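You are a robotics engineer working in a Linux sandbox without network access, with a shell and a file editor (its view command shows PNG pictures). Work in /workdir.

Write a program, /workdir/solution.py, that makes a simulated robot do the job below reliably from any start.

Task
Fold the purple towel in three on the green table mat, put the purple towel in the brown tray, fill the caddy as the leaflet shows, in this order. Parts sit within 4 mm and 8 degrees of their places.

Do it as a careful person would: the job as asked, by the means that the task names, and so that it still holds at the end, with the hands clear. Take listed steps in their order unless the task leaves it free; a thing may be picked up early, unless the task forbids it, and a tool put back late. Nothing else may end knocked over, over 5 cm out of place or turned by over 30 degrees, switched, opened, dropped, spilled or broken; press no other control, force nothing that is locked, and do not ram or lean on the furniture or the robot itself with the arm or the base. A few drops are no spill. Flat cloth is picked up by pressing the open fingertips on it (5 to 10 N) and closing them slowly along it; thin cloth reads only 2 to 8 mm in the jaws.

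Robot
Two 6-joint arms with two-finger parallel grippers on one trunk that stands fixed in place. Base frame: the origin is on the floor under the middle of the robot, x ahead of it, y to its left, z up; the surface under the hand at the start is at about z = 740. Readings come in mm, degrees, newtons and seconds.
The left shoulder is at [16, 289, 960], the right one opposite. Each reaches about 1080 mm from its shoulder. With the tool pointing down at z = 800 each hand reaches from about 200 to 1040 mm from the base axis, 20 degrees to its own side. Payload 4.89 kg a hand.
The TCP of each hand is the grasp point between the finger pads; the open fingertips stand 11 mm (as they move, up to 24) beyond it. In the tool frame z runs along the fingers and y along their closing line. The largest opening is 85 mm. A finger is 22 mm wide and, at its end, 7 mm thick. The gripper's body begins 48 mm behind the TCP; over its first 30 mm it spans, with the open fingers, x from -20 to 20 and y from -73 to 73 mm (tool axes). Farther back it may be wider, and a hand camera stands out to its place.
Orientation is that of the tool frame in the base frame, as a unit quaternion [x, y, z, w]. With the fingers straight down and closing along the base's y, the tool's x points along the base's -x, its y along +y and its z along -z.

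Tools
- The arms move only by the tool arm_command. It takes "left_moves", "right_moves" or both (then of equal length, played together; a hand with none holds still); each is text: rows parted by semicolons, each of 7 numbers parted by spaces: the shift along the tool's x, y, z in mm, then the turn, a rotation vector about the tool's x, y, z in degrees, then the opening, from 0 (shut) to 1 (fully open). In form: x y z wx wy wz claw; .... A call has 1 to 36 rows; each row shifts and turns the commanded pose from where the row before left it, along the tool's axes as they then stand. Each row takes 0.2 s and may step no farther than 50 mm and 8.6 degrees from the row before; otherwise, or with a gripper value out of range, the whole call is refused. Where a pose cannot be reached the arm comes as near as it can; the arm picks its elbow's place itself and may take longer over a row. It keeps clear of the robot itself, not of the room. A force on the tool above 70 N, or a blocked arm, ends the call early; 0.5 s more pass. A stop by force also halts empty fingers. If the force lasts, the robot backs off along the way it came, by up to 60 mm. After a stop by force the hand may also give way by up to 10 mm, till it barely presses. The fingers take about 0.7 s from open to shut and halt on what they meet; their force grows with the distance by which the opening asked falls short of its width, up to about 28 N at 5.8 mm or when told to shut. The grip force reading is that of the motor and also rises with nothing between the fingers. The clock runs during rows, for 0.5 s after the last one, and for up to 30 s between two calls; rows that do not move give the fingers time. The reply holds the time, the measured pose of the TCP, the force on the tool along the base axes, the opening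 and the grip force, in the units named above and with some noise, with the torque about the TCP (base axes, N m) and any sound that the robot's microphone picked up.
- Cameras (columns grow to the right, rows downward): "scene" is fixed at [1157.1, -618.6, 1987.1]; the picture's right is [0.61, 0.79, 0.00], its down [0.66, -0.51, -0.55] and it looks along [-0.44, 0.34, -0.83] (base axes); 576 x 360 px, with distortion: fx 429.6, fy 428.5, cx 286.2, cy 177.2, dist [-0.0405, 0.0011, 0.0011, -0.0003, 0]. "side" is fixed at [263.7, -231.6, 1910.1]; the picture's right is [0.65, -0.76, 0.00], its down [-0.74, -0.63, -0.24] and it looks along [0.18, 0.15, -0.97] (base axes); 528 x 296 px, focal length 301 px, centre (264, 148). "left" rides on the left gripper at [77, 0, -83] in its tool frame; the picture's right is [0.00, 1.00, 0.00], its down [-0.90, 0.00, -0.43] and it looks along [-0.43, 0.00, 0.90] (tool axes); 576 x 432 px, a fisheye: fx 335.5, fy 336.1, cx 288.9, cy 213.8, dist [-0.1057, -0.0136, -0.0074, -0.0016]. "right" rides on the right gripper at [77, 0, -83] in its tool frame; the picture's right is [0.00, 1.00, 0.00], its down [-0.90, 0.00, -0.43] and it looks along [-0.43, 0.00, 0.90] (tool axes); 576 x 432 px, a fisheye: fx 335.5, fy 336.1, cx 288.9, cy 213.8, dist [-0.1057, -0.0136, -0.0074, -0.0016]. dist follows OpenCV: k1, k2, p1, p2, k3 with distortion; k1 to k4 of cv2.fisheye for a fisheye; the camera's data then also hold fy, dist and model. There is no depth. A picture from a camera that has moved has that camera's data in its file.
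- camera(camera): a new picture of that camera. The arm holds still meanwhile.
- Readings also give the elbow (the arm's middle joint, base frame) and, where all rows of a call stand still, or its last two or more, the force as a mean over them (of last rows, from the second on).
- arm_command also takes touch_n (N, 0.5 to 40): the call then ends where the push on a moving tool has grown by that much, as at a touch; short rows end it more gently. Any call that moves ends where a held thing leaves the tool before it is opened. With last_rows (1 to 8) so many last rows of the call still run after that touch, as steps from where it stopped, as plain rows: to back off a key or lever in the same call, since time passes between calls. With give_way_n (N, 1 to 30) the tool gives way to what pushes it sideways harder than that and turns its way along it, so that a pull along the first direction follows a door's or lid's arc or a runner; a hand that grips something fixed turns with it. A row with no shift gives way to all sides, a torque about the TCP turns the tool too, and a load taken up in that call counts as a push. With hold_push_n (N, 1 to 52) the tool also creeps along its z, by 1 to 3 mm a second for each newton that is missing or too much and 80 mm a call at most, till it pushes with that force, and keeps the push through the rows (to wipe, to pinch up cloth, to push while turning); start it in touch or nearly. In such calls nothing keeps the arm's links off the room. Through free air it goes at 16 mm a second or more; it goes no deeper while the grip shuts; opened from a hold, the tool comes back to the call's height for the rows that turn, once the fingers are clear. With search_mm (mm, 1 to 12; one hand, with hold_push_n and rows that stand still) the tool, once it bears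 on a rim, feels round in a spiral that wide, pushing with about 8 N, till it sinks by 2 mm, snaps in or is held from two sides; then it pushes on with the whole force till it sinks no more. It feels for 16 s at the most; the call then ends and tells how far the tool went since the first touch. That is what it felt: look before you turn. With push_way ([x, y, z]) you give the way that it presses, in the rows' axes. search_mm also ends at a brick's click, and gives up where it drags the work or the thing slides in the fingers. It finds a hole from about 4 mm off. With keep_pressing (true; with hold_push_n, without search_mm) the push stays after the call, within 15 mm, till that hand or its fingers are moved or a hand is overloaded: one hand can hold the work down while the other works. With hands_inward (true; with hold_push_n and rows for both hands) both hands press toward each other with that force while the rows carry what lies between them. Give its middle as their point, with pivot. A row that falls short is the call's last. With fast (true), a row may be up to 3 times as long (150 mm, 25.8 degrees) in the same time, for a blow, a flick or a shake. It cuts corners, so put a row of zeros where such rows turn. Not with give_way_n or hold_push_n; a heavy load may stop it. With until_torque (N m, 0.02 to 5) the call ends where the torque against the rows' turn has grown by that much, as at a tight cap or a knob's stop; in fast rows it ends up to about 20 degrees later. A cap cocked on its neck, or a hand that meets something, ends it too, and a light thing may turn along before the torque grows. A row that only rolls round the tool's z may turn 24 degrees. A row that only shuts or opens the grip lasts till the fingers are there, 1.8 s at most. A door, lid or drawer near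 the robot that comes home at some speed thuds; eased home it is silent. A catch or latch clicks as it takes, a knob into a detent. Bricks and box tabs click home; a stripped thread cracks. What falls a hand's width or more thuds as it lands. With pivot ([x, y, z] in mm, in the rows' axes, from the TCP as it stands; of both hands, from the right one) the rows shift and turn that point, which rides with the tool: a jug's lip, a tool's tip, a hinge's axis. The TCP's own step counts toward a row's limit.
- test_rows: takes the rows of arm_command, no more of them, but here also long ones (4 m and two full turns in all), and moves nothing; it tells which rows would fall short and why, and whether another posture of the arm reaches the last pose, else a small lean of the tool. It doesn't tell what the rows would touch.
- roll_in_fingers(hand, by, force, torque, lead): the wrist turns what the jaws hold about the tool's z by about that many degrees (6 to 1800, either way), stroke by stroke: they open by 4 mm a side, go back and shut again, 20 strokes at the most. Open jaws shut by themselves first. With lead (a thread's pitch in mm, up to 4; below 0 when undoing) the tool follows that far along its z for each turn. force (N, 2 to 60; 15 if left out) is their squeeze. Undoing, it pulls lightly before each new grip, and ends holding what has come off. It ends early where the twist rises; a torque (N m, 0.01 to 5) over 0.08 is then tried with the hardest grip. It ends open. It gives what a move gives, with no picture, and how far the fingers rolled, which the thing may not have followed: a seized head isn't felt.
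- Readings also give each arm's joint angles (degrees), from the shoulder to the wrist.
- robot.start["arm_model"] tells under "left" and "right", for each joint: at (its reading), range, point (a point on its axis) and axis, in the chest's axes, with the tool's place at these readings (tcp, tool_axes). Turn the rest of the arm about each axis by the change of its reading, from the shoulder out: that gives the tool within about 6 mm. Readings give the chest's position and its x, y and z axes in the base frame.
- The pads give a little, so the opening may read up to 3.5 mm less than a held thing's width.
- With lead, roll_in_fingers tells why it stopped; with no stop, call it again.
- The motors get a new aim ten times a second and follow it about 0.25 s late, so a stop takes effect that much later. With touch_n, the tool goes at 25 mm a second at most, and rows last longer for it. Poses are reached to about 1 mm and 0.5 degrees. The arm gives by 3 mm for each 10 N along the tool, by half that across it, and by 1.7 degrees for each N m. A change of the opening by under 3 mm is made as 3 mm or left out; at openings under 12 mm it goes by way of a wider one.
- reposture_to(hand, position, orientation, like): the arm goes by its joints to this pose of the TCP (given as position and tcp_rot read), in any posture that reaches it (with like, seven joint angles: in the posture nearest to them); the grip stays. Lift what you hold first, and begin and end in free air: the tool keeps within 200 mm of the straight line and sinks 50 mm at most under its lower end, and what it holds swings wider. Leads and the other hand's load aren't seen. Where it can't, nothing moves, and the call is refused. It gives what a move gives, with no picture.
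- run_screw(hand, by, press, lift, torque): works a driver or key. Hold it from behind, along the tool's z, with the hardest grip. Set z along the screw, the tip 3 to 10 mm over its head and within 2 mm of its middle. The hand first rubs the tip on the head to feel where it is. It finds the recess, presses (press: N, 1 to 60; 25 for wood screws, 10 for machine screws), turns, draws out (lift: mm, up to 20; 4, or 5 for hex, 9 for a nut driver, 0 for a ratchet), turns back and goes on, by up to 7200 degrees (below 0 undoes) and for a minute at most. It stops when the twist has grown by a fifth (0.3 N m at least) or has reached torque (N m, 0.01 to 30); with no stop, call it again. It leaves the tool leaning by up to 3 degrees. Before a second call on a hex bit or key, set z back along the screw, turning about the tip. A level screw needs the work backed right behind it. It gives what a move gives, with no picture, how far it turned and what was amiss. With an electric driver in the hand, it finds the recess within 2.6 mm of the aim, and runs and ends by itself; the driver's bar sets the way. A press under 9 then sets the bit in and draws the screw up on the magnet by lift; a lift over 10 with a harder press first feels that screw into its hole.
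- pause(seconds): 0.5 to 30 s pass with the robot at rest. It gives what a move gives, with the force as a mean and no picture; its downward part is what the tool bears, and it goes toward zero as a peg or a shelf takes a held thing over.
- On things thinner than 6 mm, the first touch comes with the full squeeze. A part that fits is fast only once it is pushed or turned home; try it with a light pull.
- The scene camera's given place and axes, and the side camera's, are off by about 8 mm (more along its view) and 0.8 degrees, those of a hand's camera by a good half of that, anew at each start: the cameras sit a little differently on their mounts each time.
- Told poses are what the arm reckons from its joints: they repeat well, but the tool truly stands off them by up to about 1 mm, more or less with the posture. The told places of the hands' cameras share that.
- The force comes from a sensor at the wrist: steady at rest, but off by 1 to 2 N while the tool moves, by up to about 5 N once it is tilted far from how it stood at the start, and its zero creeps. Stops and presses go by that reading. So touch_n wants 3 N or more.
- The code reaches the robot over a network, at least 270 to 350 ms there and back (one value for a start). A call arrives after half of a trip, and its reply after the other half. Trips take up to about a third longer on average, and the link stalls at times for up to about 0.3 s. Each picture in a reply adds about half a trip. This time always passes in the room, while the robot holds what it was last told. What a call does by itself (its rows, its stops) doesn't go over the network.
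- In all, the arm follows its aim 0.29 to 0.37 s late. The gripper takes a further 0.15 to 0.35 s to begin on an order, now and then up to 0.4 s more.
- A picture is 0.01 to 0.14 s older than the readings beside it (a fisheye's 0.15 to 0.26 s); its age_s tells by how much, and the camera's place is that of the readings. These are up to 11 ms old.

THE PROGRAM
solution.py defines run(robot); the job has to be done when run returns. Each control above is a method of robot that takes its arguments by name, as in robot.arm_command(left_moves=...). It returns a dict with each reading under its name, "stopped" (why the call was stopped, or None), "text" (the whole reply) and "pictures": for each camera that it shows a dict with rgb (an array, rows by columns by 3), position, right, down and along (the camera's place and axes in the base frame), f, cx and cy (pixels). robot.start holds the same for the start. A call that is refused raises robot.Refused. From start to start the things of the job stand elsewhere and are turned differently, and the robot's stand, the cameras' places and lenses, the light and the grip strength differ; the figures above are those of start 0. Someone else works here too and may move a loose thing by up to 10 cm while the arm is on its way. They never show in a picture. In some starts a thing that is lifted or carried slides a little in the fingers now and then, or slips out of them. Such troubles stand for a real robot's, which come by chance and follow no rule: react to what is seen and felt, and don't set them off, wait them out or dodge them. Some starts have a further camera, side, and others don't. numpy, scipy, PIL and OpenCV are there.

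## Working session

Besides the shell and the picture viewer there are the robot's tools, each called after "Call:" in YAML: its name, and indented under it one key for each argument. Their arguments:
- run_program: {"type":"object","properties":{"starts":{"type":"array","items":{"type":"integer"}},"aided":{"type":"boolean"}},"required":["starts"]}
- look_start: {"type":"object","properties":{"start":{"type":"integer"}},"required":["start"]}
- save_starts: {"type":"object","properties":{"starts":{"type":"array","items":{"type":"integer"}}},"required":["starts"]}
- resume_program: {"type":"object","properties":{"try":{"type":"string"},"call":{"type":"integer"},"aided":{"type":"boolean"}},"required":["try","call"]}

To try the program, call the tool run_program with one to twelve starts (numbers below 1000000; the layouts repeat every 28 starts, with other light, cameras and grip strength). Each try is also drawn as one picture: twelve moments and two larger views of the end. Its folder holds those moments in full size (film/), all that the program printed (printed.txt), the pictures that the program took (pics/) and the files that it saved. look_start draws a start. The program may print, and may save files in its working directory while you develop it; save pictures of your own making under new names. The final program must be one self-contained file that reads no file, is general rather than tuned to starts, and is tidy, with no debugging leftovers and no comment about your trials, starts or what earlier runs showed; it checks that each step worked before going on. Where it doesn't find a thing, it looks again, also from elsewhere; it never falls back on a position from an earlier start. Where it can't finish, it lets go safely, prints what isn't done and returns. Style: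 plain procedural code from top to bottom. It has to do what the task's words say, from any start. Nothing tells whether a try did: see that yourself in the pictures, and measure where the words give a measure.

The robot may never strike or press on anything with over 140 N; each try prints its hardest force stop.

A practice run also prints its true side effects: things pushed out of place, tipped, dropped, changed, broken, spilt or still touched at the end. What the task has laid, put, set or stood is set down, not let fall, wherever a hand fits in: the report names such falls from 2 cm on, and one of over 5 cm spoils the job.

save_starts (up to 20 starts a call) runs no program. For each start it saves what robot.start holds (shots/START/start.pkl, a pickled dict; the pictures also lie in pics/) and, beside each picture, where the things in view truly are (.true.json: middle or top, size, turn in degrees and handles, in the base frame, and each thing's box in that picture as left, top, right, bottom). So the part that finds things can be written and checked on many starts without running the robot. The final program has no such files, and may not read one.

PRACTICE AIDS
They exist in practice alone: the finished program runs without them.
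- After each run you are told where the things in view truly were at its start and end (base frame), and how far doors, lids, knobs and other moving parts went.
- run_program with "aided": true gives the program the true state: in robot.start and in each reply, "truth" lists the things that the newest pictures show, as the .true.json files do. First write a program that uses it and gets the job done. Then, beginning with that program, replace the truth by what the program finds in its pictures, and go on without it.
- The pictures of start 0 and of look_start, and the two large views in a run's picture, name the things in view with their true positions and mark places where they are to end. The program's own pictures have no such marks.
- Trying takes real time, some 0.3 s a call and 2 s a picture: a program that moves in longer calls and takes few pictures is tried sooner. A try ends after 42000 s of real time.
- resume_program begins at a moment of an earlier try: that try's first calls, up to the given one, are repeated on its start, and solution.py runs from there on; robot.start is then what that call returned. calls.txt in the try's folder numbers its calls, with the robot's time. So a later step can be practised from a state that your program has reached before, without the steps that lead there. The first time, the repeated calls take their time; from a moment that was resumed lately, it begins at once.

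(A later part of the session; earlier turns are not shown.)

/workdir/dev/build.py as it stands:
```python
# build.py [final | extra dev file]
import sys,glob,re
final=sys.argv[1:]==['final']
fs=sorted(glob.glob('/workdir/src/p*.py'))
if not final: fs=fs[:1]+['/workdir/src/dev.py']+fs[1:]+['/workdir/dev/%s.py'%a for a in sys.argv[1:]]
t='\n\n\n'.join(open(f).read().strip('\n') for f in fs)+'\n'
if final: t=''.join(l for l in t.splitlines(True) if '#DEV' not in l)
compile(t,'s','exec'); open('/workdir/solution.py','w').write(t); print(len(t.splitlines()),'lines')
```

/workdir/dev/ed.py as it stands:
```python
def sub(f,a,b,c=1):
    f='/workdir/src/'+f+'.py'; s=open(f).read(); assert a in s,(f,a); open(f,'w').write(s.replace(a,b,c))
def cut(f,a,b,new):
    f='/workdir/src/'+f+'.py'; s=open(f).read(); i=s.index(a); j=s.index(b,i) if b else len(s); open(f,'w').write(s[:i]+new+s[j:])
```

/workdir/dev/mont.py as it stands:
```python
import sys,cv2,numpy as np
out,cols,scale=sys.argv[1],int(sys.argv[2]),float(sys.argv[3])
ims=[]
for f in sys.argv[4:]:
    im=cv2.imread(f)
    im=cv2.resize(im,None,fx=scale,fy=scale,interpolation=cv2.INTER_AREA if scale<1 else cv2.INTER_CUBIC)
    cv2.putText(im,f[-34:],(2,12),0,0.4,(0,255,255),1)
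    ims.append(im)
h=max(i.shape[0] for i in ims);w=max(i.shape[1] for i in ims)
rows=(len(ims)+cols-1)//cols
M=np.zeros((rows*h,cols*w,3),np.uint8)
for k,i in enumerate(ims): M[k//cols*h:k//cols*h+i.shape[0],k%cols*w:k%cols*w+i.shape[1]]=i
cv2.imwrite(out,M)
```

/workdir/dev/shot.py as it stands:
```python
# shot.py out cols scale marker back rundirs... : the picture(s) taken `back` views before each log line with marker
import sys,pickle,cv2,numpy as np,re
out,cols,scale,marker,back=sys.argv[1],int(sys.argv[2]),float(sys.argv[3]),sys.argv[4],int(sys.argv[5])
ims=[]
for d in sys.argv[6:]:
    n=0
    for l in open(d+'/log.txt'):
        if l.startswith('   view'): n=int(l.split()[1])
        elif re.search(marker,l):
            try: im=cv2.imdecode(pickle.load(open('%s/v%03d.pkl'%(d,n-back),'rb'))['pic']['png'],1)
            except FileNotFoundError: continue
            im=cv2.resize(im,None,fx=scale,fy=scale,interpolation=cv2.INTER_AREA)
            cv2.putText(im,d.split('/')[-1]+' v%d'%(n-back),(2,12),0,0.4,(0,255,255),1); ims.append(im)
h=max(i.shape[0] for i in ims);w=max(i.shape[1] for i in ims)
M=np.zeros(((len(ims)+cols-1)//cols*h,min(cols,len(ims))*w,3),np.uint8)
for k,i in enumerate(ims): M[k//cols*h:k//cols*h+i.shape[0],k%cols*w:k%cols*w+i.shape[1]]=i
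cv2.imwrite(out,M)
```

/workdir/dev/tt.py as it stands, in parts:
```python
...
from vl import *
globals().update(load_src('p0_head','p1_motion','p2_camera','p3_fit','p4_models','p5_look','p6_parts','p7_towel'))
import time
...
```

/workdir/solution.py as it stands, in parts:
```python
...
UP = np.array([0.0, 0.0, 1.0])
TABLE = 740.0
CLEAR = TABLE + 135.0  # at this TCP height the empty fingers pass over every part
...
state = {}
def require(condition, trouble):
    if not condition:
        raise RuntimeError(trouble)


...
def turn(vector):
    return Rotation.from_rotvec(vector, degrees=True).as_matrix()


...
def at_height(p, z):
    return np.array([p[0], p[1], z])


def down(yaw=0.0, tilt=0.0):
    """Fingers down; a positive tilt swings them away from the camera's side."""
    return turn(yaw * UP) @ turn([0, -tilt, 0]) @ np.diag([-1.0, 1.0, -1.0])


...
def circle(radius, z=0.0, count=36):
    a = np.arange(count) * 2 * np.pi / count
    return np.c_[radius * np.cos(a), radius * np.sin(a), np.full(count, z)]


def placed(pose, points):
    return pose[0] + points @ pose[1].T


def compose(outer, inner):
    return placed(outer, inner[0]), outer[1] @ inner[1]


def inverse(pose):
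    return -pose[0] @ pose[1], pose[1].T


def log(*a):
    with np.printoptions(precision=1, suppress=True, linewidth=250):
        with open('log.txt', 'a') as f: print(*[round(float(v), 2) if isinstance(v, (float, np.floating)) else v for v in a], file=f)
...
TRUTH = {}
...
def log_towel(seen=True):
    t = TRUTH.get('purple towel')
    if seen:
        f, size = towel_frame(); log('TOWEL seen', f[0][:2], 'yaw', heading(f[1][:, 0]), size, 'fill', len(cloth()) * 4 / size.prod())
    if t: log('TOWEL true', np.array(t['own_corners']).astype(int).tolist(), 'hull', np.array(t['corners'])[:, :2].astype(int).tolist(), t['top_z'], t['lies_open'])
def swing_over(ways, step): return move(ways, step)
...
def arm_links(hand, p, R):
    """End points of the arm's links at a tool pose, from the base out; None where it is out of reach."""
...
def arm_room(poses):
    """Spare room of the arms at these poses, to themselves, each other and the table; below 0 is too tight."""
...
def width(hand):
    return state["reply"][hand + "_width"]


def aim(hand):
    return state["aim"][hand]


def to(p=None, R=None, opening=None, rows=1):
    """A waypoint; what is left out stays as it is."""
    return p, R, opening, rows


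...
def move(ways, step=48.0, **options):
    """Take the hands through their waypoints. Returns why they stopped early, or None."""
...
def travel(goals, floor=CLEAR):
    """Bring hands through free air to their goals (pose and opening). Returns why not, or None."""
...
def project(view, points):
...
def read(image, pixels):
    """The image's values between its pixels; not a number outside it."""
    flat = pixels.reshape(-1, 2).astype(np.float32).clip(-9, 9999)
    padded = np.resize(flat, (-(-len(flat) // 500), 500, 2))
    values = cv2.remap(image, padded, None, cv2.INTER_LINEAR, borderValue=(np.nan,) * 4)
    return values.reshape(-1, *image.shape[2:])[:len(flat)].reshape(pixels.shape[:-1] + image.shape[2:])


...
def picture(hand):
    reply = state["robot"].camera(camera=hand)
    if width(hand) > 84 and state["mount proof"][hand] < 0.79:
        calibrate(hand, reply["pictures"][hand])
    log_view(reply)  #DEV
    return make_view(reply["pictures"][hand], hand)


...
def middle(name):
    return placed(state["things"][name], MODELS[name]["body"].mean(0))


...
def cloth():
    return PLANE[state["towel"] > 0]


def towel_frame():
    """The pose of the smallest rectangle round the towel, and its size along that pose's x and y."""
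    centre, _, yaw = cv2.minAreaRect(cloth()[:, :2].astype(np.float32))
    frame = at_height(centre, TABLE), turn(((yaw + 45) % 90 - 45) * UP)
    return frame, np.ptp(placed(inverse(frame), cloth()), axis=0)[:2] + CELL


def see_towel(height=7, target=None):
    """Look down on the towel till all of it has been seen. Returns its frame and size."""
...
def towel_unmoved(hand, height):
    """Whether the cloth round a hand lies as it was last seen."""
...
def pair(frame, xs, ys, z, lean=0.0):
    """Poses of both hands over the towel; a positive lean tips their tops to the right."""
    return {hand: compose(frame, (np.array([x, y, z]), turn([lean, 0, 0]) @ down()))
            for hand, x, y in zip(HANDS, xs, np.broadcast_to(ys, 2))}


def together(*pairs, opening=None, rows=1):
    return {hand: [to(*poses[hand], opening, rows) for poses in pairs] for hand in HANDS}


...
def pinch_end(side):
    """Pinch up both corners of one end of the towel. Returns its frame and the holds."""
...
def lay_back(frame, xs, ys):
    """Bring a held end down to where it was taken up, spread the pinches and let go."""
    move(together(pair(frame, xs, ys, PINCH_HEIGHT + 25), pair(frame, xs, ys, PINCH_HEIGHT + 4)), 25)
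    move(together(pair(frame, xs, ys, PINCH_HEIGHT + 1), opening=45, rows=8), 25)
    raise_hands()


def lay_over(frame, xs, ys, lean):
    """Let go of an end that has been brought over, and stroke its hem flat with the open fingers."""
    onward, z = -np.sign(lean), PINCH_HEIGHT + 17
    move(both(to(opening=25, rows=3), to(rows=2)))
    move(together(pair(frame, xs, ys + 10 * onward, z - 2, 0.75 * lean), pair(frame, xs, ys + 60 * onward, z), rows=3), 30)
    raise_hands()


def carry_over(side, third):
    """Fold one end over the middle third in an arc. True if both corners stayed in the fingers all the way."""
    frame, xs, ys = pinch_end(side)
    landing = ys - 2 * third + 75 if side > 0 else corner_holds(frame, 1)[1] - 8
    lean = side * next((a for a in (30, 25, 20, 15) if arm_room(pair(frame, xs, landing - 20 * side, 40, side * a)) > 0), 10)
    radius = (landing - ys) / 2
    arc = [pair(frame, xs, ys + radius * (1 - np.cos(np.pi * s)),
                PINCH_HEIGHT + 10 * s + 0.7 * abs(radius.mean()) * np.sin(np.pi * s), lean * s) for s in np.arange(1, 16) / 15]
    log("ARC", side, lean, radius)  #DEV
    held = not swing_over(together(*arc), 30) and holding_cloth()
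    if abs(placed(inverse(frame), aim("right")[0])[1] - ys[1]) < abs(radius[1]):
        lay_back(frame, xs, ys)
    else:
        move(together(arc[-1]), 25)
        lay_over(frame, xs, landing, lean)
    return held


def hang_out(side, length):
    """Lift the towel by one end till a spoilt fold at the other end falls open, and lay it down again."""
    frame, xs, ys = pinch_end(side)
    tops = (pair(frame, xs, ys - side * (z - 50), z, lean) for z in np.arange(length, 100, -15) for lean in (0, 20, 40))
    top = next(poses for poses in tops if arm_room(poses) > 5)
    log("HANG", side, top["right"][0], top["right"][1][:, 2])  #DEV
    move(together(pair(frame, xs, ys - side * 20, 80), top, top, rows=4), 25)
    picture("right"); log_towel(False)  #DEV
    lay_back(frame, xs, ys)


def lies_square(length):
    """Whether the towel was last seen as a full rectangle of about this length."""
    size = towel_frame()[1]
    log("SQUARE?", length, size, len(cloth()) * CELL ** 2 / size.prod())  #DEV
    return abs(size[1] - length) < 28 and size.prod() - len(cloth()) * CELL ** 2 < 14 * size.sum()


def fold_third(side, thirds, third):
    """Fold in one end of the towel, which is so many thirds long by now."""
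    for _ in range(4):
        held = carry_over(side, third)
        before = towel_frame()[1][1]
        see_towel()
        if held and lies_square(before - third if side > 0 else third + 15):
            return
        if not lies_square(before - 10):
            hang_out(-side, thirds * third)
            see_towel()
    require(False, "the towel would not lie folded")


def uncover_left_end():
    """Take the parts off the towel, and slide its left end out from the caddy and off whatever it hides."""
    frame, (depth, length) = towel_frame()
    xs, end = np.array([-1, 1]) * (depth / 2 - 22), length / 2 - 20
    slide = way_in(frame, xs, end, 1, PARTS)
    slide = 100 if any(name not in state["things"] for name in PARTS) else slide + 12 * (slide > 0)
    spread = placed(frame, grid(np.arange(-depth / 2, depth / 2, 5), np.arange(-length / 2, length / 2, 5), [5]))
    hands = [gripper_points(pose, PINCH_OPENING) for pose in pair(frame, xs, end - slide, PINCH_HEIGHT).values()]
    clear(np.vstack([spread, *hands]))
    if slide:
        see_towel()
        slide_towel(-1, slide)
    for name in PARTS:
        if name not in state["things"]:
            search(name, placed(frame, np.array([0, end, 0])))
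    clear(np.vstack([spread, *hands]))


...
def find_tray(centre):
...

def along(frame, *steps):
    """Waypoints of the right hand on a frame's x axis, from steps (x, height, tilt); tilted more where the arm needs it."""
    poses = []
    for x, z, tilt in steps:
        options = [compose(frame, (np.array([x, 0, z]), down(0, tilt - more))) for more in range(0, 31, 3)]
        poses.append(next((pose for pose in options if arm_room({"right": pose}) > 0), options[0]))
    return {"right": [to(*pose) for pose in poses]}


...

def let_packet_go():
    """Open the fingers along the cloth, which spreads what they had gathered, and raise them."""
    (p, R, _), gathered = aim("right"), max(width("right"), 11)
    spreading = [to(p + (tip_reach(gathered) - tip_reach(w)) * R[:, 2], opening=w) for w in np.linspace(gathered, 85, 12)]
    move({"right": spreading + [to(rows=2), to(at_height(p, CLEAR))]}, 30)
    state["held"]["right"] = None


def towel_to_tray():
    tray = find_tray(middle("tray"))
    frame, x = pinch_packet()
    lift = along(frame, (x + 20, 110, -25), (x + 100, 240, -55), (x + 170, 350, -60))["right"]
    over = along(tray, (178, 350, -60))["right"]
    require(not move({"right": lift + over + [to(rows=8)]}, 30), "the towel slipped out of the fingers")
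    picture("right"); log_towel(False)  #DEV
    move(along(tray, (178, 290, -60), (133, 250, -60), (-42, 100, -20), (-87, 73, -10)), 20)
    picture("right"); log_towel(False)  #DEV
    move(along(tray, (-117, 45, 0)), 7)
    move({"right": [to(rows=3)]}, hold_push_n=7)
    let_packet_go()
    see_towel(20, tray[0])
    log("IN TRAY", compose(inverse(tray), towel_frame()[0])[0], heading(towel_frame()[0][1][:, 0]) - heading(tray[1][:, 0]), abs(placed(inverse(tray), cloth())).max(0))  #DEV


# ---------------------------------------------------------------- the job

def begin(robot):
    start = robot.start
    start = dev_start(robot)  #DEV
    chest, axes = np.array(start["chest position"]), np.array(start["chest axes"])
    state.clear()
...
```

```bash
cd /workdir && python3 - <<'EOF'
import sys; sys.path.insert(0,'dev')
from ed import *
cut('p7_towel','''    log("ARC", side, lean, radius)''','def lies_square','''    log("ARC", side, lean, radius)  #DEV
    swing_over(together(*arc), 30)
    come = np.argmin([np.linalg.norm(poses["right"][0] - aim("right")[0]) for poses in arc])
    if come >= len(arc) - 2:
        move(together(arc[-1]), 30)
        lay_over(frame, xs, landing, lean)
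        return True
    move(together(*arc[come::-1]), 25)
    lay_back(frame, xs, ys)
    return False


def hang_out(side, length):
    """Lift the towel by one end till a spoilt fold at the other end falls open, and lay it down again."""
    frame, xs, ys = pinch_end(side)
    tops = (pair(frame, xs, ys - side * (z - 60), z, lean)
            for z in np.arange(0.85 * length + 70, 100, -15) for lean in (0, 20, 40))
    top = next((poses for poses in tops if arm_room(poses) > 5), pair(frame, xs, ys, 100))
    log("HANG", side, top["right"][0], top["right"][1][:, 2])  #DEV
    move(together(pair(frame, xs, ys - side * 20, 80), top, top, rows=4), 25)
    lay_back(frame, xs, ys)


''')
cut('p7_towel','def fold_third','def uncover_left_end','''def fold_third(side, thirds, third):
    """Fold in one end of the towel, which is so many thirds long by now."""
    length = towel_frame()[1][1]
    for attempt in range(7):
        if attempt and not lies_square(length - 8) and not lies_square(thirds * third - 12):
            hang_out(-side, thirds * third)
            see_towel()
            continue
        brought_over = carry_over(side, third)
        see_towel()
        if brought_over and (lies_square(length - third) or lies_square((thirds - 1) * third)):
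            return
    require(False, "the towel would not lie folded")


''')
cut('p7_towel','def along(frame','def let_packet_go','''def along(frame, end, steps):
    """Poses of the right hand from steps (x, height, tilt) on a frame's x axis, mirrored for the near end (-1).

    The tilts give way where the arm needs it.
    """
    poses = []
    for x, z, tilt in steps:
        options = [compose(frame, (np.array([end * x, 0, z]), down(0, end * (tilt + change))))
                   for change in sorted(range(-60, 31, 3), key=abs)]
        poses.append(next((pose for pose in options if arm_room({"right": pose}) > 0), options[-1]))
    return poses


def through(poses):
    return {"right": [to(*pose) for pose in poses]}


LIFTING = ((95, 110, 25), (15, 240, 55), (15, 350, 60))
LAYING = ((-178, 350, 60), (-178, 290, 60), (-133, 250, 60), (42, 100, 20), (87, 73, 10))


def pinch_packet(end, force):
    """Take the folded towel by all its layers, at the middle of one end. Returns a frame behind that hold, or None."""
    frame = towel_frame()[0]
    x, y, _ = placed(inverse(frame), cloth()).T
    hold = np.percentile(end * x, 98) - 30
    frame = placed(frame, np.array([end * (hold - 117), np.median(y[abs(end * x - hold) < 10]), 0])), frame[1]
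    above, near, touching = along(frame, end, [(117, z, 0) for z in (CLEAR - TABLE, 75, 24)])
    require(not travel({"right": (*above, 85.0)}), "the hand does not get to the folded towel")
    move(through([near]), 20)
    move(through([touching]), 5, touch_n=5)
    if towel_unmoved("right", 15):
        move({"right": [to(rows=4), to(opening=0, rows=14), to(rows=2)]}, hold_push_n=force)
        if width("right") > 10:
            state["held"]["right"] = "towel"
            return frame
    return None


''')
cut('p7_towel','def towel_to_tray',None,'''def towel_to_tray():
    for attempt in range(5):
        tray = find_tray(middle("tray"))
        end = max((-1, 1), key=lambda end: end * along(tray, end, LAYING[:1])[0][1][:, 2] @ tray[1][:, 0])
        see_towel(15)
        frame = pinch_packet(end, 8 + attempt)
        laying = along(tray, end, LAYING)
        log("CARRY", end, frame and frame[0], laying[0][1][:, 2])  #DEV
        if frame:
            move(through(along(frame, end, LIFTING) + laying[:1] * 8), 30)
        if frame and width("right") > 5:
            picture("right"); log_towel(False); log("HANGS", placed(inverse(tray), np.array(TRUTH["purple towel"]["own_corners"])).astype(int).tolist() if TRUTH else "")  #DEV
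            move(through(laying), 20)
            move(through(along(tray, end, [(117, 45, 0)])), 7)
            move({"right": [to(rows=3)]}, hold_push_n=7)
        let_packet_go()
        see_towel(20, at_height(aim("right")[0] - 100 * end * tray[1][:, 0], TABLE))
        log("IN TRAY", compose(inverse(tray), towel_frame()[0])[0], placed(inverse(tray), cloth()).min(0), placed(inverse(tray), cloth()).max(0))  #DEV
        if (abs(placed(inverse(tray), cloth())[:, :2]) < (190, 120)).all(1).mean() > 0.9:
            return
    require(False, "the towel does not lie in the tray")
''')
sub('p7_towel','move({"right": spreading + [to(rows=2), to(at_height(p, CLEAR))]}, 30)','move({"right": spreading + [to(rows=2), to(at_height(p, max(CLEAR, p[2])))]}, 30)')
EOF
cat > dev/t_towel.py <<'EOF'
survey = truth_survey
def fill_caddy(): pass
EOF
cat > dev/tl.sh <<'EOF'
#!/bin/bash
for d in "$@"; do echo "## $d"; grep -E "FORCED|REAL|^ARC|HANG|SLIDE|SQUARE|NO WAY|left the tool|out of reach|blocked|STOPPED|CARRY|IN TRAY|NUDGE" $d/log.txt | sed -E 's/ e \[[^]]*\]//g; s/ F \[[^]]*\]//g; s/out of reach .*can: //; s/: the held thing.*//; s/  +/ /g' | cut -c1-150 | tr '\n' '|'; echo; done
EOF
chmod +x dev/tl.sh; python3 dev/build.py t_towel; python3 - <<'EOF'
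import sys; sys.path.insert(0,'/workdir')
from solution import *
state['base']={'left':np.array([60,420,960.]),'right':np.array([60,-420,960.])}
import re
for s,t in ((6,'t=526.8'),(17,'t=517.4')):
    L=open('runs/025_start%d/log.txt'%s).read().split('\n'); i=[k for k,l in enumerate(L) if t in l][0]
    print([l for l in L[:i] if 'TOWEL seen' in l][-1])
EOF
```

```text
1494 lines
TOWEL seen [615.9 -83. ] yaw 1.75 [298.9 160.8] fill 0.93
TOWEL seen [541.2 -33. ] yaw -0.87 [317.1 148.7] fill 0.94
```

Call:
run_program:
  starts: [0,1,8,16,27,26]
  aided: true

```text
start 0: the program ran to its end; ended at 314 s after 122 calls; force stops 0; side effects: none; picture: runs/034_start0/film.png
truly, at the start (base frame, mm): purple towel middle [505.0, -159.0, 743.0], its own corners [[349.0, -383.0, 744.0], [647.0, -386.0, 743.0], [655.0, 56.0, 745.0], [357.0, 59.0, 742.0]], 100% lying open; green table mat top [505.0, -160.0, 740.0], turned -90.0 degrees; tray top [493.0, -528.0, 745.0], turned -85.0 degrees; white soap caddy middle [592.0, 118.0, 759.0], turned -120.0 degrees; slatted drainer middle [369.0, 251.0, 756.0], turned -54.0 degrees; pink soap middle [360.0, 48.0, 754.0], turned -88.0 degrees; small orange bottle middle [457.0, 146.0, 784.0], turned 104.0 degrees; small green bottle middle [440.0, 59.0, 757.0], turned -4.0 degrees; small blue bottle middle [620.0, 241.0, 784.0], turned -75.0 degrees; caddy board middle [504.0, 189.0, 744.0], turned -89.0 degrees; brown tray middle [493.0, -528.0, 754.0], turned -85.0 degrees; leaflet middle [873.0, -9.0, 873.0], turned -97.0 degrees; green linen box middle [660.0, 370.0, 775.0], turned -90.0 degrees; teal t-shirt middle [840.0, -663.0, 770.0], its own corners (two of the hem, then the upper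 outer ends) [[786.0, -679.0, 741.0], [798.0, -617.0, 741.0], [822.0, -567.0, 741.0], [885.0, -681.0, 741.0]], the middle of its top edge [828.0, -612.0, 773.0], 21% lying open
truly, at the end (base frame, mm): purple towel middle [488.0, -533.0, 759.0], its own corners [[335.0, -485.0, 751.0], [622.0, -469.0, 779.0], [635.0, -547.0, 760.0], [349.0, -534.0, 779.0]], 29% lying open; green table mat top [505.0, -160.0, 740.0], turned -90.0 degrees; tray top [493.0, -528.0, 745.0], turned -85.0 degrees; white soap caddy middle [592.0, 118.0, 759.0], turned -120.0 degrees; slatted drainer middle [369.0, 251.0, 756.0], turned -54.0 degrees; pink soap middle [503.0, 242.0, 757.0], turned -90.0 degrees; small orange bottle middle [457.0, 146.0, 784.0], turned 104.0 degrees; small green bottle middle [375.0, 136.0, 784.0], turned -45.0 degrees; small blue bottle middle [620.0, 241.0, 784.0], turned -75.0 degrees; brown tray middle [493.0, -528.0, 754.0], turned -85.0 degrees; green linen box middle [660.0, 370.0, 775.0], turned -90.0 degrees; caddy board middle [504.0, 189.0, 744.0], turned -89.0 degrees
Done: the towel lies folded in the tray and the caddy is filled.

start 1: the program ran to its end; ended at 137 s after 54 calls; force stops 0; side effects: none; picture: runs/034_start1/film.png
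truly, at the start (base frame, mm): purple towel middle [605.0, -259.0, 743.0], its own corners [[449.0, -482.0, 746.0], [747.0, -486.0, 743.0], [755.0, -44.0, 745.0], [457.0, -41.0, 743.0]], 100% lying open; green table mat top [605.0, -260.0, 740.0], turned -90.0 degrees; tray top [612.0, -629.0, 745.0], turned -99.0 degrees; white soap caddy middle [697.0, 3.0, 759.0], turned -57.0 degrees; slatted drainer middle [459.0, 175.0, 756.0], turned 110.0 degrees; pink soap middle [519.0, 27.0, 757.0], turned 114.0 degrees; small orange bottle middle [527.0, -54.0, 781.0], turned -73.0 degrees; small green bottle middle [580.0, 4.0, 784.0], turned -53.0 degrees; small blue bottle middle [605.0, 146.0, 784.0], turned 93.0 degrees; caddy board middle [601.0, 91.0, 744.0], turned -89.0 degrees; brown tray middle [612.0, -629.0, 754.0], turned -99.0 degrees; green linen box middle [760.0, 270.0, 775.0], turned -90.0 degrees
truly, at the end (base frame, mm): purple towel middle [602.0, -357.0, 746.0], its own corners [[448.0, -482.0, 747.0], [736.0, -527.0, 743.0], [736.0, -408.0, 750.0], [453.0, -384.0, 749.0]], 60% lying open; green table mat top [605.0, -260.0, 740.0], turned -90.0 degrees; tray top [612.0, -629.0, 745.0], turned -99.0 degrees; white soap caddy middle [697.0, 3.0, 759.0], turned -57.0 degrees; slatted drainer middle [459.0, 175.0, 756.0], turned 110.0 degrees; pink soap middle [519.0, 27.0, 757.0], turned 114.0 degrees; small orange bottle middle [576.0, 78.0, 784.0], turned -90.0 degrees; small green bottle middle [580.0, 4.0, 784.0], turned -53.0 degrees; small blue bottle middle [605.0, 146.0, 784.0], turned 93.0 degrees; brown tray middle [612.0, -629.0, 754.0], turned -99.0 degrees; green linen box middle [760.0, 270.0, 775.0], turned -90.0 degrees
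Stopped because the arms are in each other's way. Not done: fold the towel, put it in the tray, fill the caddy.

start 8: the program ran to its end; ended at 139 s after 62 calls; force stops 0; side effects: none; picture: runs/034_start8/film.png
truly, at the start (base frame, mm): purple towel middle [554.0, -159.0, 746.0], its own corners [[405.0, -375.0, 771.0], [694.0, -387.0, 743.0], [703.0, 55.0, 744.0], [410.0, 51.0, 756.0]], 99% lying open; green table mat top [555.0, -160.0, 740.0], turned -90.0 degrees; tray top [565.0, -483.0, 745.0], turned -105.0 degrees; white soap caddy middle [658.0, 169.0, 759.0], turned -91.0 degrees; slatted drainer middle [403.0, 252.0, 753.0], turned -91.0 degrees; pink soap middle [451.0, 27.0, 749.0], turned -134.0 degrees; small orange bottle middle [575.0, 35.0, 758.0], turned -3.0 degrees; small green bottle middle [493.0, 131.0, 784.0], turned 1.0 degrees; small blue bottle middle [504.0, 228.0, 784.0], turned -136.0 degrees; caddy board middle [557.0, 172.0, 744.0], turned -91.0 degrees; green linen box middle [688.0, 373.0, 775.0], turned -89.0 degrees; brown tray middle [565.0, -483.0, 754.0], turned -105.0 degrees
truly, at the end (base frame, mm): purple towel middle [554.0, -159.0, 746.0], its own corners [[405.0, -375.0, 771.0], [694.0, -387.0, 743.0], [703.0, 55.0, 744.0], [410.0, 51.0, 756.0]], 99% lying open; green table mat top [555.0, -160.0, 740.0], turned -90.0 degrees; tray top [565.0, -483.0, 745.0], turned -105.0 degrees; white soap caddy middle [658.0, 169.0, 759.0], turned -91.0 degrees; slatted drainer middle [403.0, 252.0, 753.0], turned -91.0 degrees; pink soap middle [451.0, 27.0, 749.0], turned -134.0 degrees; small orange bottle middle [425.0, 148.0, 784.0], turned -2.0 degrees; small green bottle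 middle [493.0, 131.0, 784.0], turned 1.0 degrees; small blue bottle middle [504.0, 228.0, 784.0], turned -136.0 degrees; brown tray middle [565.0, -483.0, 754.0], turned -105.0 degrees; green linen box middle [688.0, 373.0, 775.0], turned -89.0 degrees; caddy board middle [557.0, 172.0, 744.0], turned -91.0 degrees
Stopped because the soap was not found. Not done: fold the towel, put it in the tray, fill the caddy.

start 16: the program ran to its end; ended at 241 s after 95 calls; force stops 0; side effects: none; picture: runs/034_start16/film.png
truly, at the start (base frame, mm): purple towel middle [555.0, -109.0, 743.0], its own corners [[399.0, -333.0, 744.0], [697.0, -336.0, 743.0], [705.0, 106.0, 745.0], [407.0, 109.0, 742.0]], 100% lying open; green table mat top [555.0, -110.0, 740.0], turned -90.0 degrees; tray top [540.0, -508.0, 745.0], turned -94.0 degrees; white soap caddy middle [647.0, 152.0, 759.0], turned -85.0 degrees; slatted drainer middle [405.0, 286.0, 756.0], turned 102.0 degrees; pink soap middle [422.0, 180.0, 757.0], turned 0.0 degrees; small orange bottle middle [540.0, 152.0, 784.0], turned -107.0 degrees; small green bottle middle [413.0, 98.0, 781.0], turned 20.0 degrees; small blue bottle middle [604.0, 263.0, 784.0], turned -64.0 degrees; green linen box middle [634.0, 424.0, 775.0], turned -87.0 degrees; caddy board middle [540.0, 235.0, 744.0], turned -90.0 degrees; brown tray middle [540.0, -508.0, 754.0], turned -94.0 degrees; leaflet middle [912.0, 57.0, 873.0], turned -90.0 degrees
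truly, at the end (base frame, mm): purple towel middle [538.0, -508.0, 758.0], its own corners [[393.0, -436.0, 758.0], [684.0, -456.0, 770.0], [673.0, -576.0, 757.0], [398.0, -542.0, 755.0]], 32% lying open; green table mat top [555.0, -110.0, 740.0], turned -90.0 degrees; tray top [540.0, -508.0, 745.0], turned -94.0 degrees; white soap caddy middle [647.0, 152.0, 759.0], turned -85.0 degrees; slatted drainer middle [405.0, 286.0, 756.0], turned 102.0 degrees; pink soap middle [422.0, 180.0, 757.0], turned 0.0 degrees; small orange bottle middle [540.0, 152.0, 784.0], turned -107.0 degrees; small green bottle middle [515.0, 221.0, 784.0], turned 20.0 degrees; small blue bottle middle [604.0, 263.0, 784.0], turned -64.0 degrees; brown tray middle [540.0, -508.0, 754.0], turned -94.0 degrees; green linen box middle [634.0, 424.0, 775.0], turned -87.0 degrees; caddy board middle [540.0, 235.0, 744.0], turned -90.0 degrees; banded pack of pillowcases middle [478.0, -886.0, 967.0], turned 179.0 degrees; banded pack of pillowcases middle [478.0, -886.0, 932.0], turned -178.0 degrees; banded pack of pillowcases middle [478.0, -886.0, 897.0], turned -178.0 degrees
Done: the towel lies folded in the tray and the caddy is filled.

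start 27: the program ran to its end; ended at 233 s after 95 calls; force stops 0; side effects: none; picture: runs/034_start27/film.png
truly, at the start (base frame, mm): purple towel middle [405.0, -109.0, 743.0], its own corners [[249.0, -333.0, 744.0], [547.0, -336.0, 743.0], [555.0, 106.0, 745.0], [257.0, 109.0, 743.0]], 100% lying open; green table mat top [405.0, -110.0, 740.0], turned -90.0 degrees; tray top [401.0, -477.0, 745.0], turned -89.0 degrees; white soap caddy middle [490.0, 191.0, 759.0], turned -141.0 degrees; slatted drainer middle [256.0, 280.0, 756.0], turned -122.0 degrees; pink soap middle [341.0, 240.0, 757.0], turned 100.0 degrees; small orange bottle middle [329.0, 89.0, 781.0], turned 148.0 degrees; small green bottle middle [361.0, 162.0, 784.0], turned -72.0 degrees; small blue bottle middle [350.0, 297.0, 784.0], turned -90.0 degrees; leaflet middle [761.0, 71.0, 873.0], turned -72.0 degrees; green linen box middle [547.0, 424.0, 775.0], turned -88.0 degrees; caddy board middle [390.0, 235.0, 744.0], turned -90.0 degrees; brown tray middle [401.0, -477.0, 754.0], turned -89.0 degrees; teal t-shirt middle [740.0, -613.0, 770.0], its own corners (two of the hem, then the upper outer ends) [[686.0, -629.0, 741.0], [698.0, -567.0, 741.0], [722.0, -517.0, 741.0], [785.0, -631.0, 741.0]], the middle of its top edge [728.0, -562.0, 773.0], 21% lying open
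truly, at the end (base frame, mm): purple towel middle [397.0, -481.0, 759.0], its own corners [[245.0, -421.0, 763.0], [534.0, -422.0, 782.0], [540.0, -513.0, 767.0], [255.0, -471.0, 784.0]], 30% lying open; green table mat top [405.0, -110.0, 740.0], turned -90.0 degrees; tray top [401.0, -477.0, 745.0], turned -89.0 degrees; white soap caddy middle [490.0, 191.0, 759.0], turned -141.0 degrees; slatted drainer middle [256.0, 280.0, 756.0], turned -122.0 degrees; pink soap middle [341.0, 240.0, 757.0], turned 100.0 degrees; small orange bottle middle [288.0, 170.0, 784.0], turned 162.0 degrees; small green bottle middle [361.0, 162.0, 784.0], turned -72.0 degrees; small blue bottle middle [350.0, 297.0, 784.0], turned -90.0 degrees; green linen box middle [547.0, 424.0, 775.0], turned -88.0 degrees; brown tray middle [401.0, -477.0, 754.0], turned -89.0 degrees; caddy board middle [390.0, 235.0, 744.0], turned -90.0 degrees; teal t-shirt middle [740.0, -613.0, 770.0], its own corners (two of the hem, then the upper outer ends) [[686.0, -629.0, 741.0], [698.0, -567.0, 741.0], [722.0, -517.0, 741.0], [785.0, -631.0, 741.0]], the middle of its top edge [728.0, -562.0, 773.0], 21% lying open; banded pack of pillowcases middle [328.0, -886.0, 967.0], turned 179.0 degrees; banded pack of pillowcases middle [328.0, -886.0, 932.0], turned -178.0 degrees; banded pack of pillowcases middle [327.0, -886.0, 897.0], turned -178.0 degrees
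Done: the towel lies folded in the tray and the caddy is filled.

start 26: the program ran to its end; ended at 324 s after 125 calls; force stops 0; side effects: none; picture: runs/034_start26/film.png
truly, at the start (base frame, mm): purple towel middle [455.0, -259.0, 743.0], its own corners [[299.0, -483.0, 744.0], [597.0, -486.0, 743.0], [605.0, -44.0, 745.0], [307.0, -41.0, 743.0]], 100% lying open; green table mat top [455.0, -260.0, 740.0], turned -90.0 degrees; tray top [459.0, -665.0, 745.0], turned -104.0 degrees; white soap caddy middle [557.0, 11.0, 759.0], turned -86.0 degrees; slatted drainer middle [356.0, 166.0, 756.0], turned 17.0 degrees; pink soap middle [351.0, -58.0, 755.0], turned -148.0 degrees; small orange bottle middle [455.0, -47.0, 781.0], turned -158.0 degrees; small green bottle middle [325.0, 10.0, 784.0], turned -95.0 degrees; small blue bottle middle [525.0, 132.0, 784.0], turned 57.0 degrees; caddy board middle [440.0, 85.0, 744.0], turned -90.0 degrees; brown tray middle [459.0, -665.0, 754.0], turned -104.0 degrees
truly, at the end (base frame, mm): purple towel middle [459.0, -670.0, 761.0], its own corners [[321.0, -586.0, 748.0], [606.0, -632.0, 770.0], [584.0, -741.0, 778.0], [316.0, -653.0, 779.0]], 29% lying open; green table mat top [455.0, -260.0, 740.0], turned -90.0 degrees; tray top [459.0, -665.0, 745.0], turned -104.0 degrees; white soap caddy middle [557.0, 11.0, 759.0], turned -85.0 degrees; slatted drainer middle [356.0, 166.0, 756.0], turned 17.0 degrees; pink soap middle [375.0, 72.0, 757.0], turned -180.0 degrees; small orange bottle middle [439.0, 20.0, 784.0], turned -158.0 degrees; small green bottle middle [325.0, 10.0, 784.0], turned -95.0 degrees; small blue bottle middle [525.0, 132.0, 784.0], turned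 57.0 degrees; brown tray middle [459.0, -665.0, 754.0], turned -104.0 degrees; green linen box middle [611.0, 267.0, 775.0], turned -87.0 degrees
Done: the towel lies folded in the tray and the caddy is filled.
```

```bash
cd /workdir; dev/tl.sh runs/034*; python3 dev/shot.py /tmp/a.png 6 0.45 "^CARRY" 1 runs/034*;  python3 dev/shot.py /tmp/b.png 6 0.45 "^IN TRAY" 0 runs/034*; python3 dev/mont.py /tmp/m.png 1 1 /tmp/a.png /tmp/b.png
```

```text
## runs/034_start0
SLIDE -1 52 [-198.7 -193.3]| t=137.3 l [377.6 -16.3 768.6] w 17.6 r [628.8 -17.9 768.7] w 7.6 {'hold_push_n': 7.0} stopped in row 9 (left hand)|ARC 1 30 [-117.2 -117.2]|SQUARE? 290.58 [308.8 286.5] 0.93|SLIDE 1 34.85 [132.1 130.5]|ARC -1 -30 [117.1 115.1]|SQUARE? 130.12 [312. 142.] 0.95|CARRY -1 [ 502.8 -165.8 740. ] [-0.8 -0.1 -0.6]|HANGS [[132, 31, 354], [231, 52, 98], [244, -22, 95], [169, 3, 361]]|IN TRAY [-8.8 -2.1 0. ] [-167.1 -79.1 0. ] [149.8 63.8 0. ]|
## runs/034_start1
SLIDE -1 57 [-122. -115.8]|ARC 1 10 [-114. -114.]| t=122.6 l [ 469.1 -406.8 798. ] w 24.8 r [ 726.7 -409.4 815.3] w 24.8 row 6 (row 6: joint 3 at its end (1 is at the shoulder); short by 19.0 mm and 0| t=125.5 l [ 468.6 -404.8 826.6] w 24.8 row 1 (row 1: joint 3 at its end (1 is at the shoulder); short by 10.0 mm and 0.0 degrees)']| t=129.0 l [ 468.1 -402.8 850.1] w 85.2 r [ 726.9 -409.4 875.2] w 24.8 row 2 (row 2: joint 3 at its end (1 is at the shoulder); short by 24.0 mm and 0|STOPPED the arms are in each other's way|
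## runs/034_start16
SLIDE -1 62 [-231.5 -224.5]|ARC 1 30 [-113.6 -113.6]|SQUARE? 294.97 [308.9 296.1] 0.94|SLIDE 1 32 [130.1 134. ]|ARC -1 -30 [122. 123.]|SQUARE? 145.08 [312. 152.] 0.94|CARRY -1 [ 550.7 -136.9 740. ] [-0.5 0. -0.8]|HANGS [[128, 30, 338], [267, 66, 107], [228, -46, 97], [126, -27, 326]]|IN TRAY [-4.9 -7.7 0. ] [-161.8 -81.6 0. ] [151.6 70. 0. ]|
## runs/034_start26
SLIDE -1 47 [-129. -122.8]|ARC 1 20 [-113.2 -113.2]|SQUARE? 291.0 [306. 280.] 0.95|SLIDE 1 33.43 [123.4 127.4]|SLIDE 1 92 [185. 185.2]|ARC -1 -30 [115. 114.]|SQUARE? 131.47 [310. 146.2] 0.91|CARRY -1 [ 449.6 -182.8 740. ] [-0.7 0.2 -0.7]|HANGS [[122, 31, 338], [261, 62, 97], [223, -42, 84], [149, -5, 352]]| t=293.4 r [ 628.9 -711.5 1032.9] w 17.7 stopped in row 6 (right hand): the arm was blocked; the commanded pose is now the measured ['the right forear|IN TRAY [-2.4 -2. 0. ] [-162.4 -66.2 0. ] [156.2 73.4 0. ]|
## runs/034_start27
ARC 1 30 [-113.4 -113.4]|SQUARE? 299.56 [311.5 285.1] 0.93|SLIDE 1 28.64 [124.5 120.2]|ARC -1 -30 [117.2 115.1]|SQUARE? 133.88 [311.5 143.8] 0.92|CARRY -1 None [-0.9 -0. -0.5]|IN TRAY [ 5.3 401.7 0. ] [-145.3 320. 0. ] [158.2 487.1 0. ]|CARRY -1 [398.5 -76.2 740. ] [-0.9 -0. -0.5]|HANGS [[130, 35, 361], [219, 63, 96], [238, -18, 95], [164, 5, 370]]| t=219.8 r [ 282.4 -482.1 784.9] w 14.8 {'hold_push_n': 7} row 2 (row 2: the arm would meet the robot's body; short by 0.0 mm and 0.0 degrees)"]|IN TRAY [-7. -8.2 0. ] [-161.1 -78. 0. ] [147.6 58.3 0. ]|
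## runs/034_start8
 t=109.9 r [ 495. -594.1 1016.7] w 85.1 stopped in row 11 (right hand): the arm was blocked (forearm on something outside); the co ['the right forearm|STOPPED the soap was not found|
```

View /tmp/m.png

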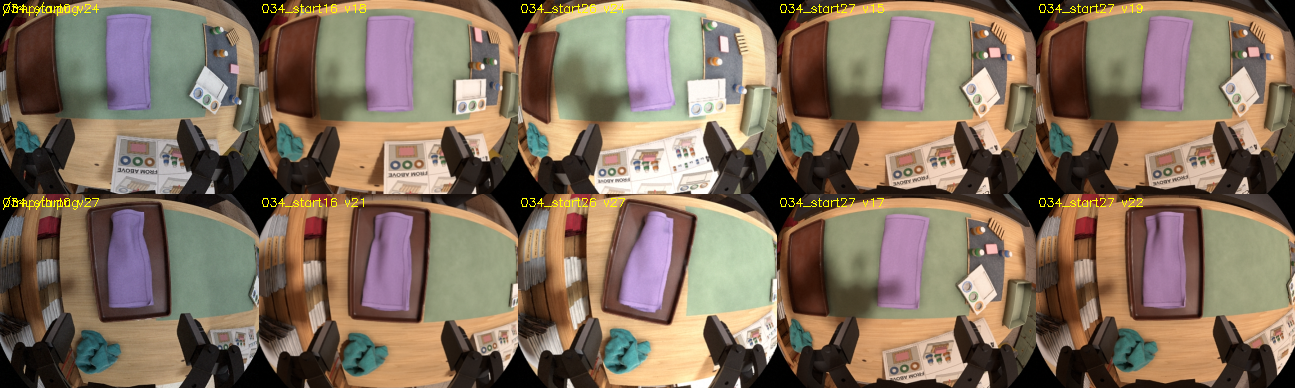

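```bash
cd /workdir && grep -h "t=293.4" runs/034_start26/log.txt | cut -c150-400; grep -h "t=109.9" runs/034_start8/log.txt | cut -c150-400; grep -h "t=137.3" runs/034_start0/log.txt | cut -c170-400; grep -B5 "CARRY -1 None" runs/034_start27/log.txt | cut -c1-150; python3 dev/mont.py /tmp/m.png 3 0.9 runs/034_start26/film/10_*.png shots/17/pics/000_scene.png shots/26/pics/000_side.png 2>&1 | tail -1; ls shots/{17,26,22}/pics/*side.png
```

```text
d pose is now the measured ['the right forearm leant on something, up to 24 N']
ething outside); the co ['the right forearm leant on something, up to 39 N']
 in row 9 (left hand): the held thing left the tool; the commanded pose is now the  
   t=163.4 r [281.6 -64.4 875.9] e [-1.  -1.4  0.9] F [-0.3 -0.3  0.1] w 85.2   
   t=165.0 r [282.1 -64.1 816.1] e [-0.5 -1.1  1.1] F [-0.2 -0.5  0.2] w 85.2   
   t=168.2 r [281.5 -63.2 765.7] e [-1.1 -0.2  1.7] F [-0.3 -0.2  1.4] w 85.2 {'touch_n': 5}  
   view 16 right 
   changed area 948.0
CARRY -1 None [-0.9 -0.  -0.5]
shots/17/pics/000_side.png
shots/22/pics/000_side.png
shots/26/pics/000_side.png
```

```bash
cd /workdir && cat > /tmp/r5.py <<'EOF'
import sys,json,glob,re; sys.path.insert(0,'/workdir')
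from solution import *
state['base']={'left':np.array([60,420,960.]),'right':np.array([60,-420,960.])}; state['mount']={}
np.set_printoptions(precision=0,suppress=True,linewidth=200)
L=arm_links('right',np.array([629,-711,1033.]),turn(-14*UP)@down(0,-48)); print((L-(455,-260,0))[2:8].reshape(-1,6))
ims=[]
for s,m in ((26,(455,-260)),(17,(555,-60)),(6,(605,-210))):
  for cam in ('scene','side'):
    f='shots/%d/pics/000_%s'%(s,cam)
    try: v=json.load(open(f+'.json'))
    except: continue
    v={k:(np.array(x) if isinstance(x,list) else x) for k,x in v.items()}; v['hand']=None
    im=cv2.imread(f+'.png')
    for z in (740,1000,1200,1400):
        P=project(v,np.array([[m[0]+x,m[1]-700,z] for x in np.linspace(-400,400,9)],float)).astype(int)
        for p in P: cv2.circle(im,tuple(map(int,p)),2,(0,0,255),-1)
    ims.append(cv2.resize(im,(576,340)))
ims+= [ims[0]*0]*(6-len(ims))
cv2.imwrite('/tmp/m.png',np.vstack([np.hstack(ims[:3]),np.hstack(ims[3:6])]))
EOF
python3 /tmp/r5.py; python3 - <<'EOF'
import json,glob
for s in range(28):
    T=[]
    for f in glob.glob('/workdir/shots/%d/pics/*.true.json'%s):
        j=json.load(open(f)); T+=(j if isinstance(j,list) else j['things'])
    m=[t for t in T if t['name']=='green table mat'][0]['top']
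    o={(t['name'][:12],int((t.get('centre') or t['top'])[0]-m[0]),int((t.get('centre') or t['top'])[1]-m[1]),int((t.get('centre') or t['top'])[2])) for t in T if (t.get('centre') or t.get('top'))[1]-m[1]<-600}
    if o: print(s,sorted(o)[:3])
EOF
```

```text
[[-318.  -45.  960.  -29. -238. 1204.]
 [ -90. -331. 1204.  -24. -231. 1204.]
 [-101. -347. 1204.  221. -562. 1267.]
 [ 209. -578. 1267.  287. -462. 1267.]
 [ 285. -452. 1274.  354. -498. 1188.]
 [ 363. -498. 1208.  253. -471. 1107.]]
```

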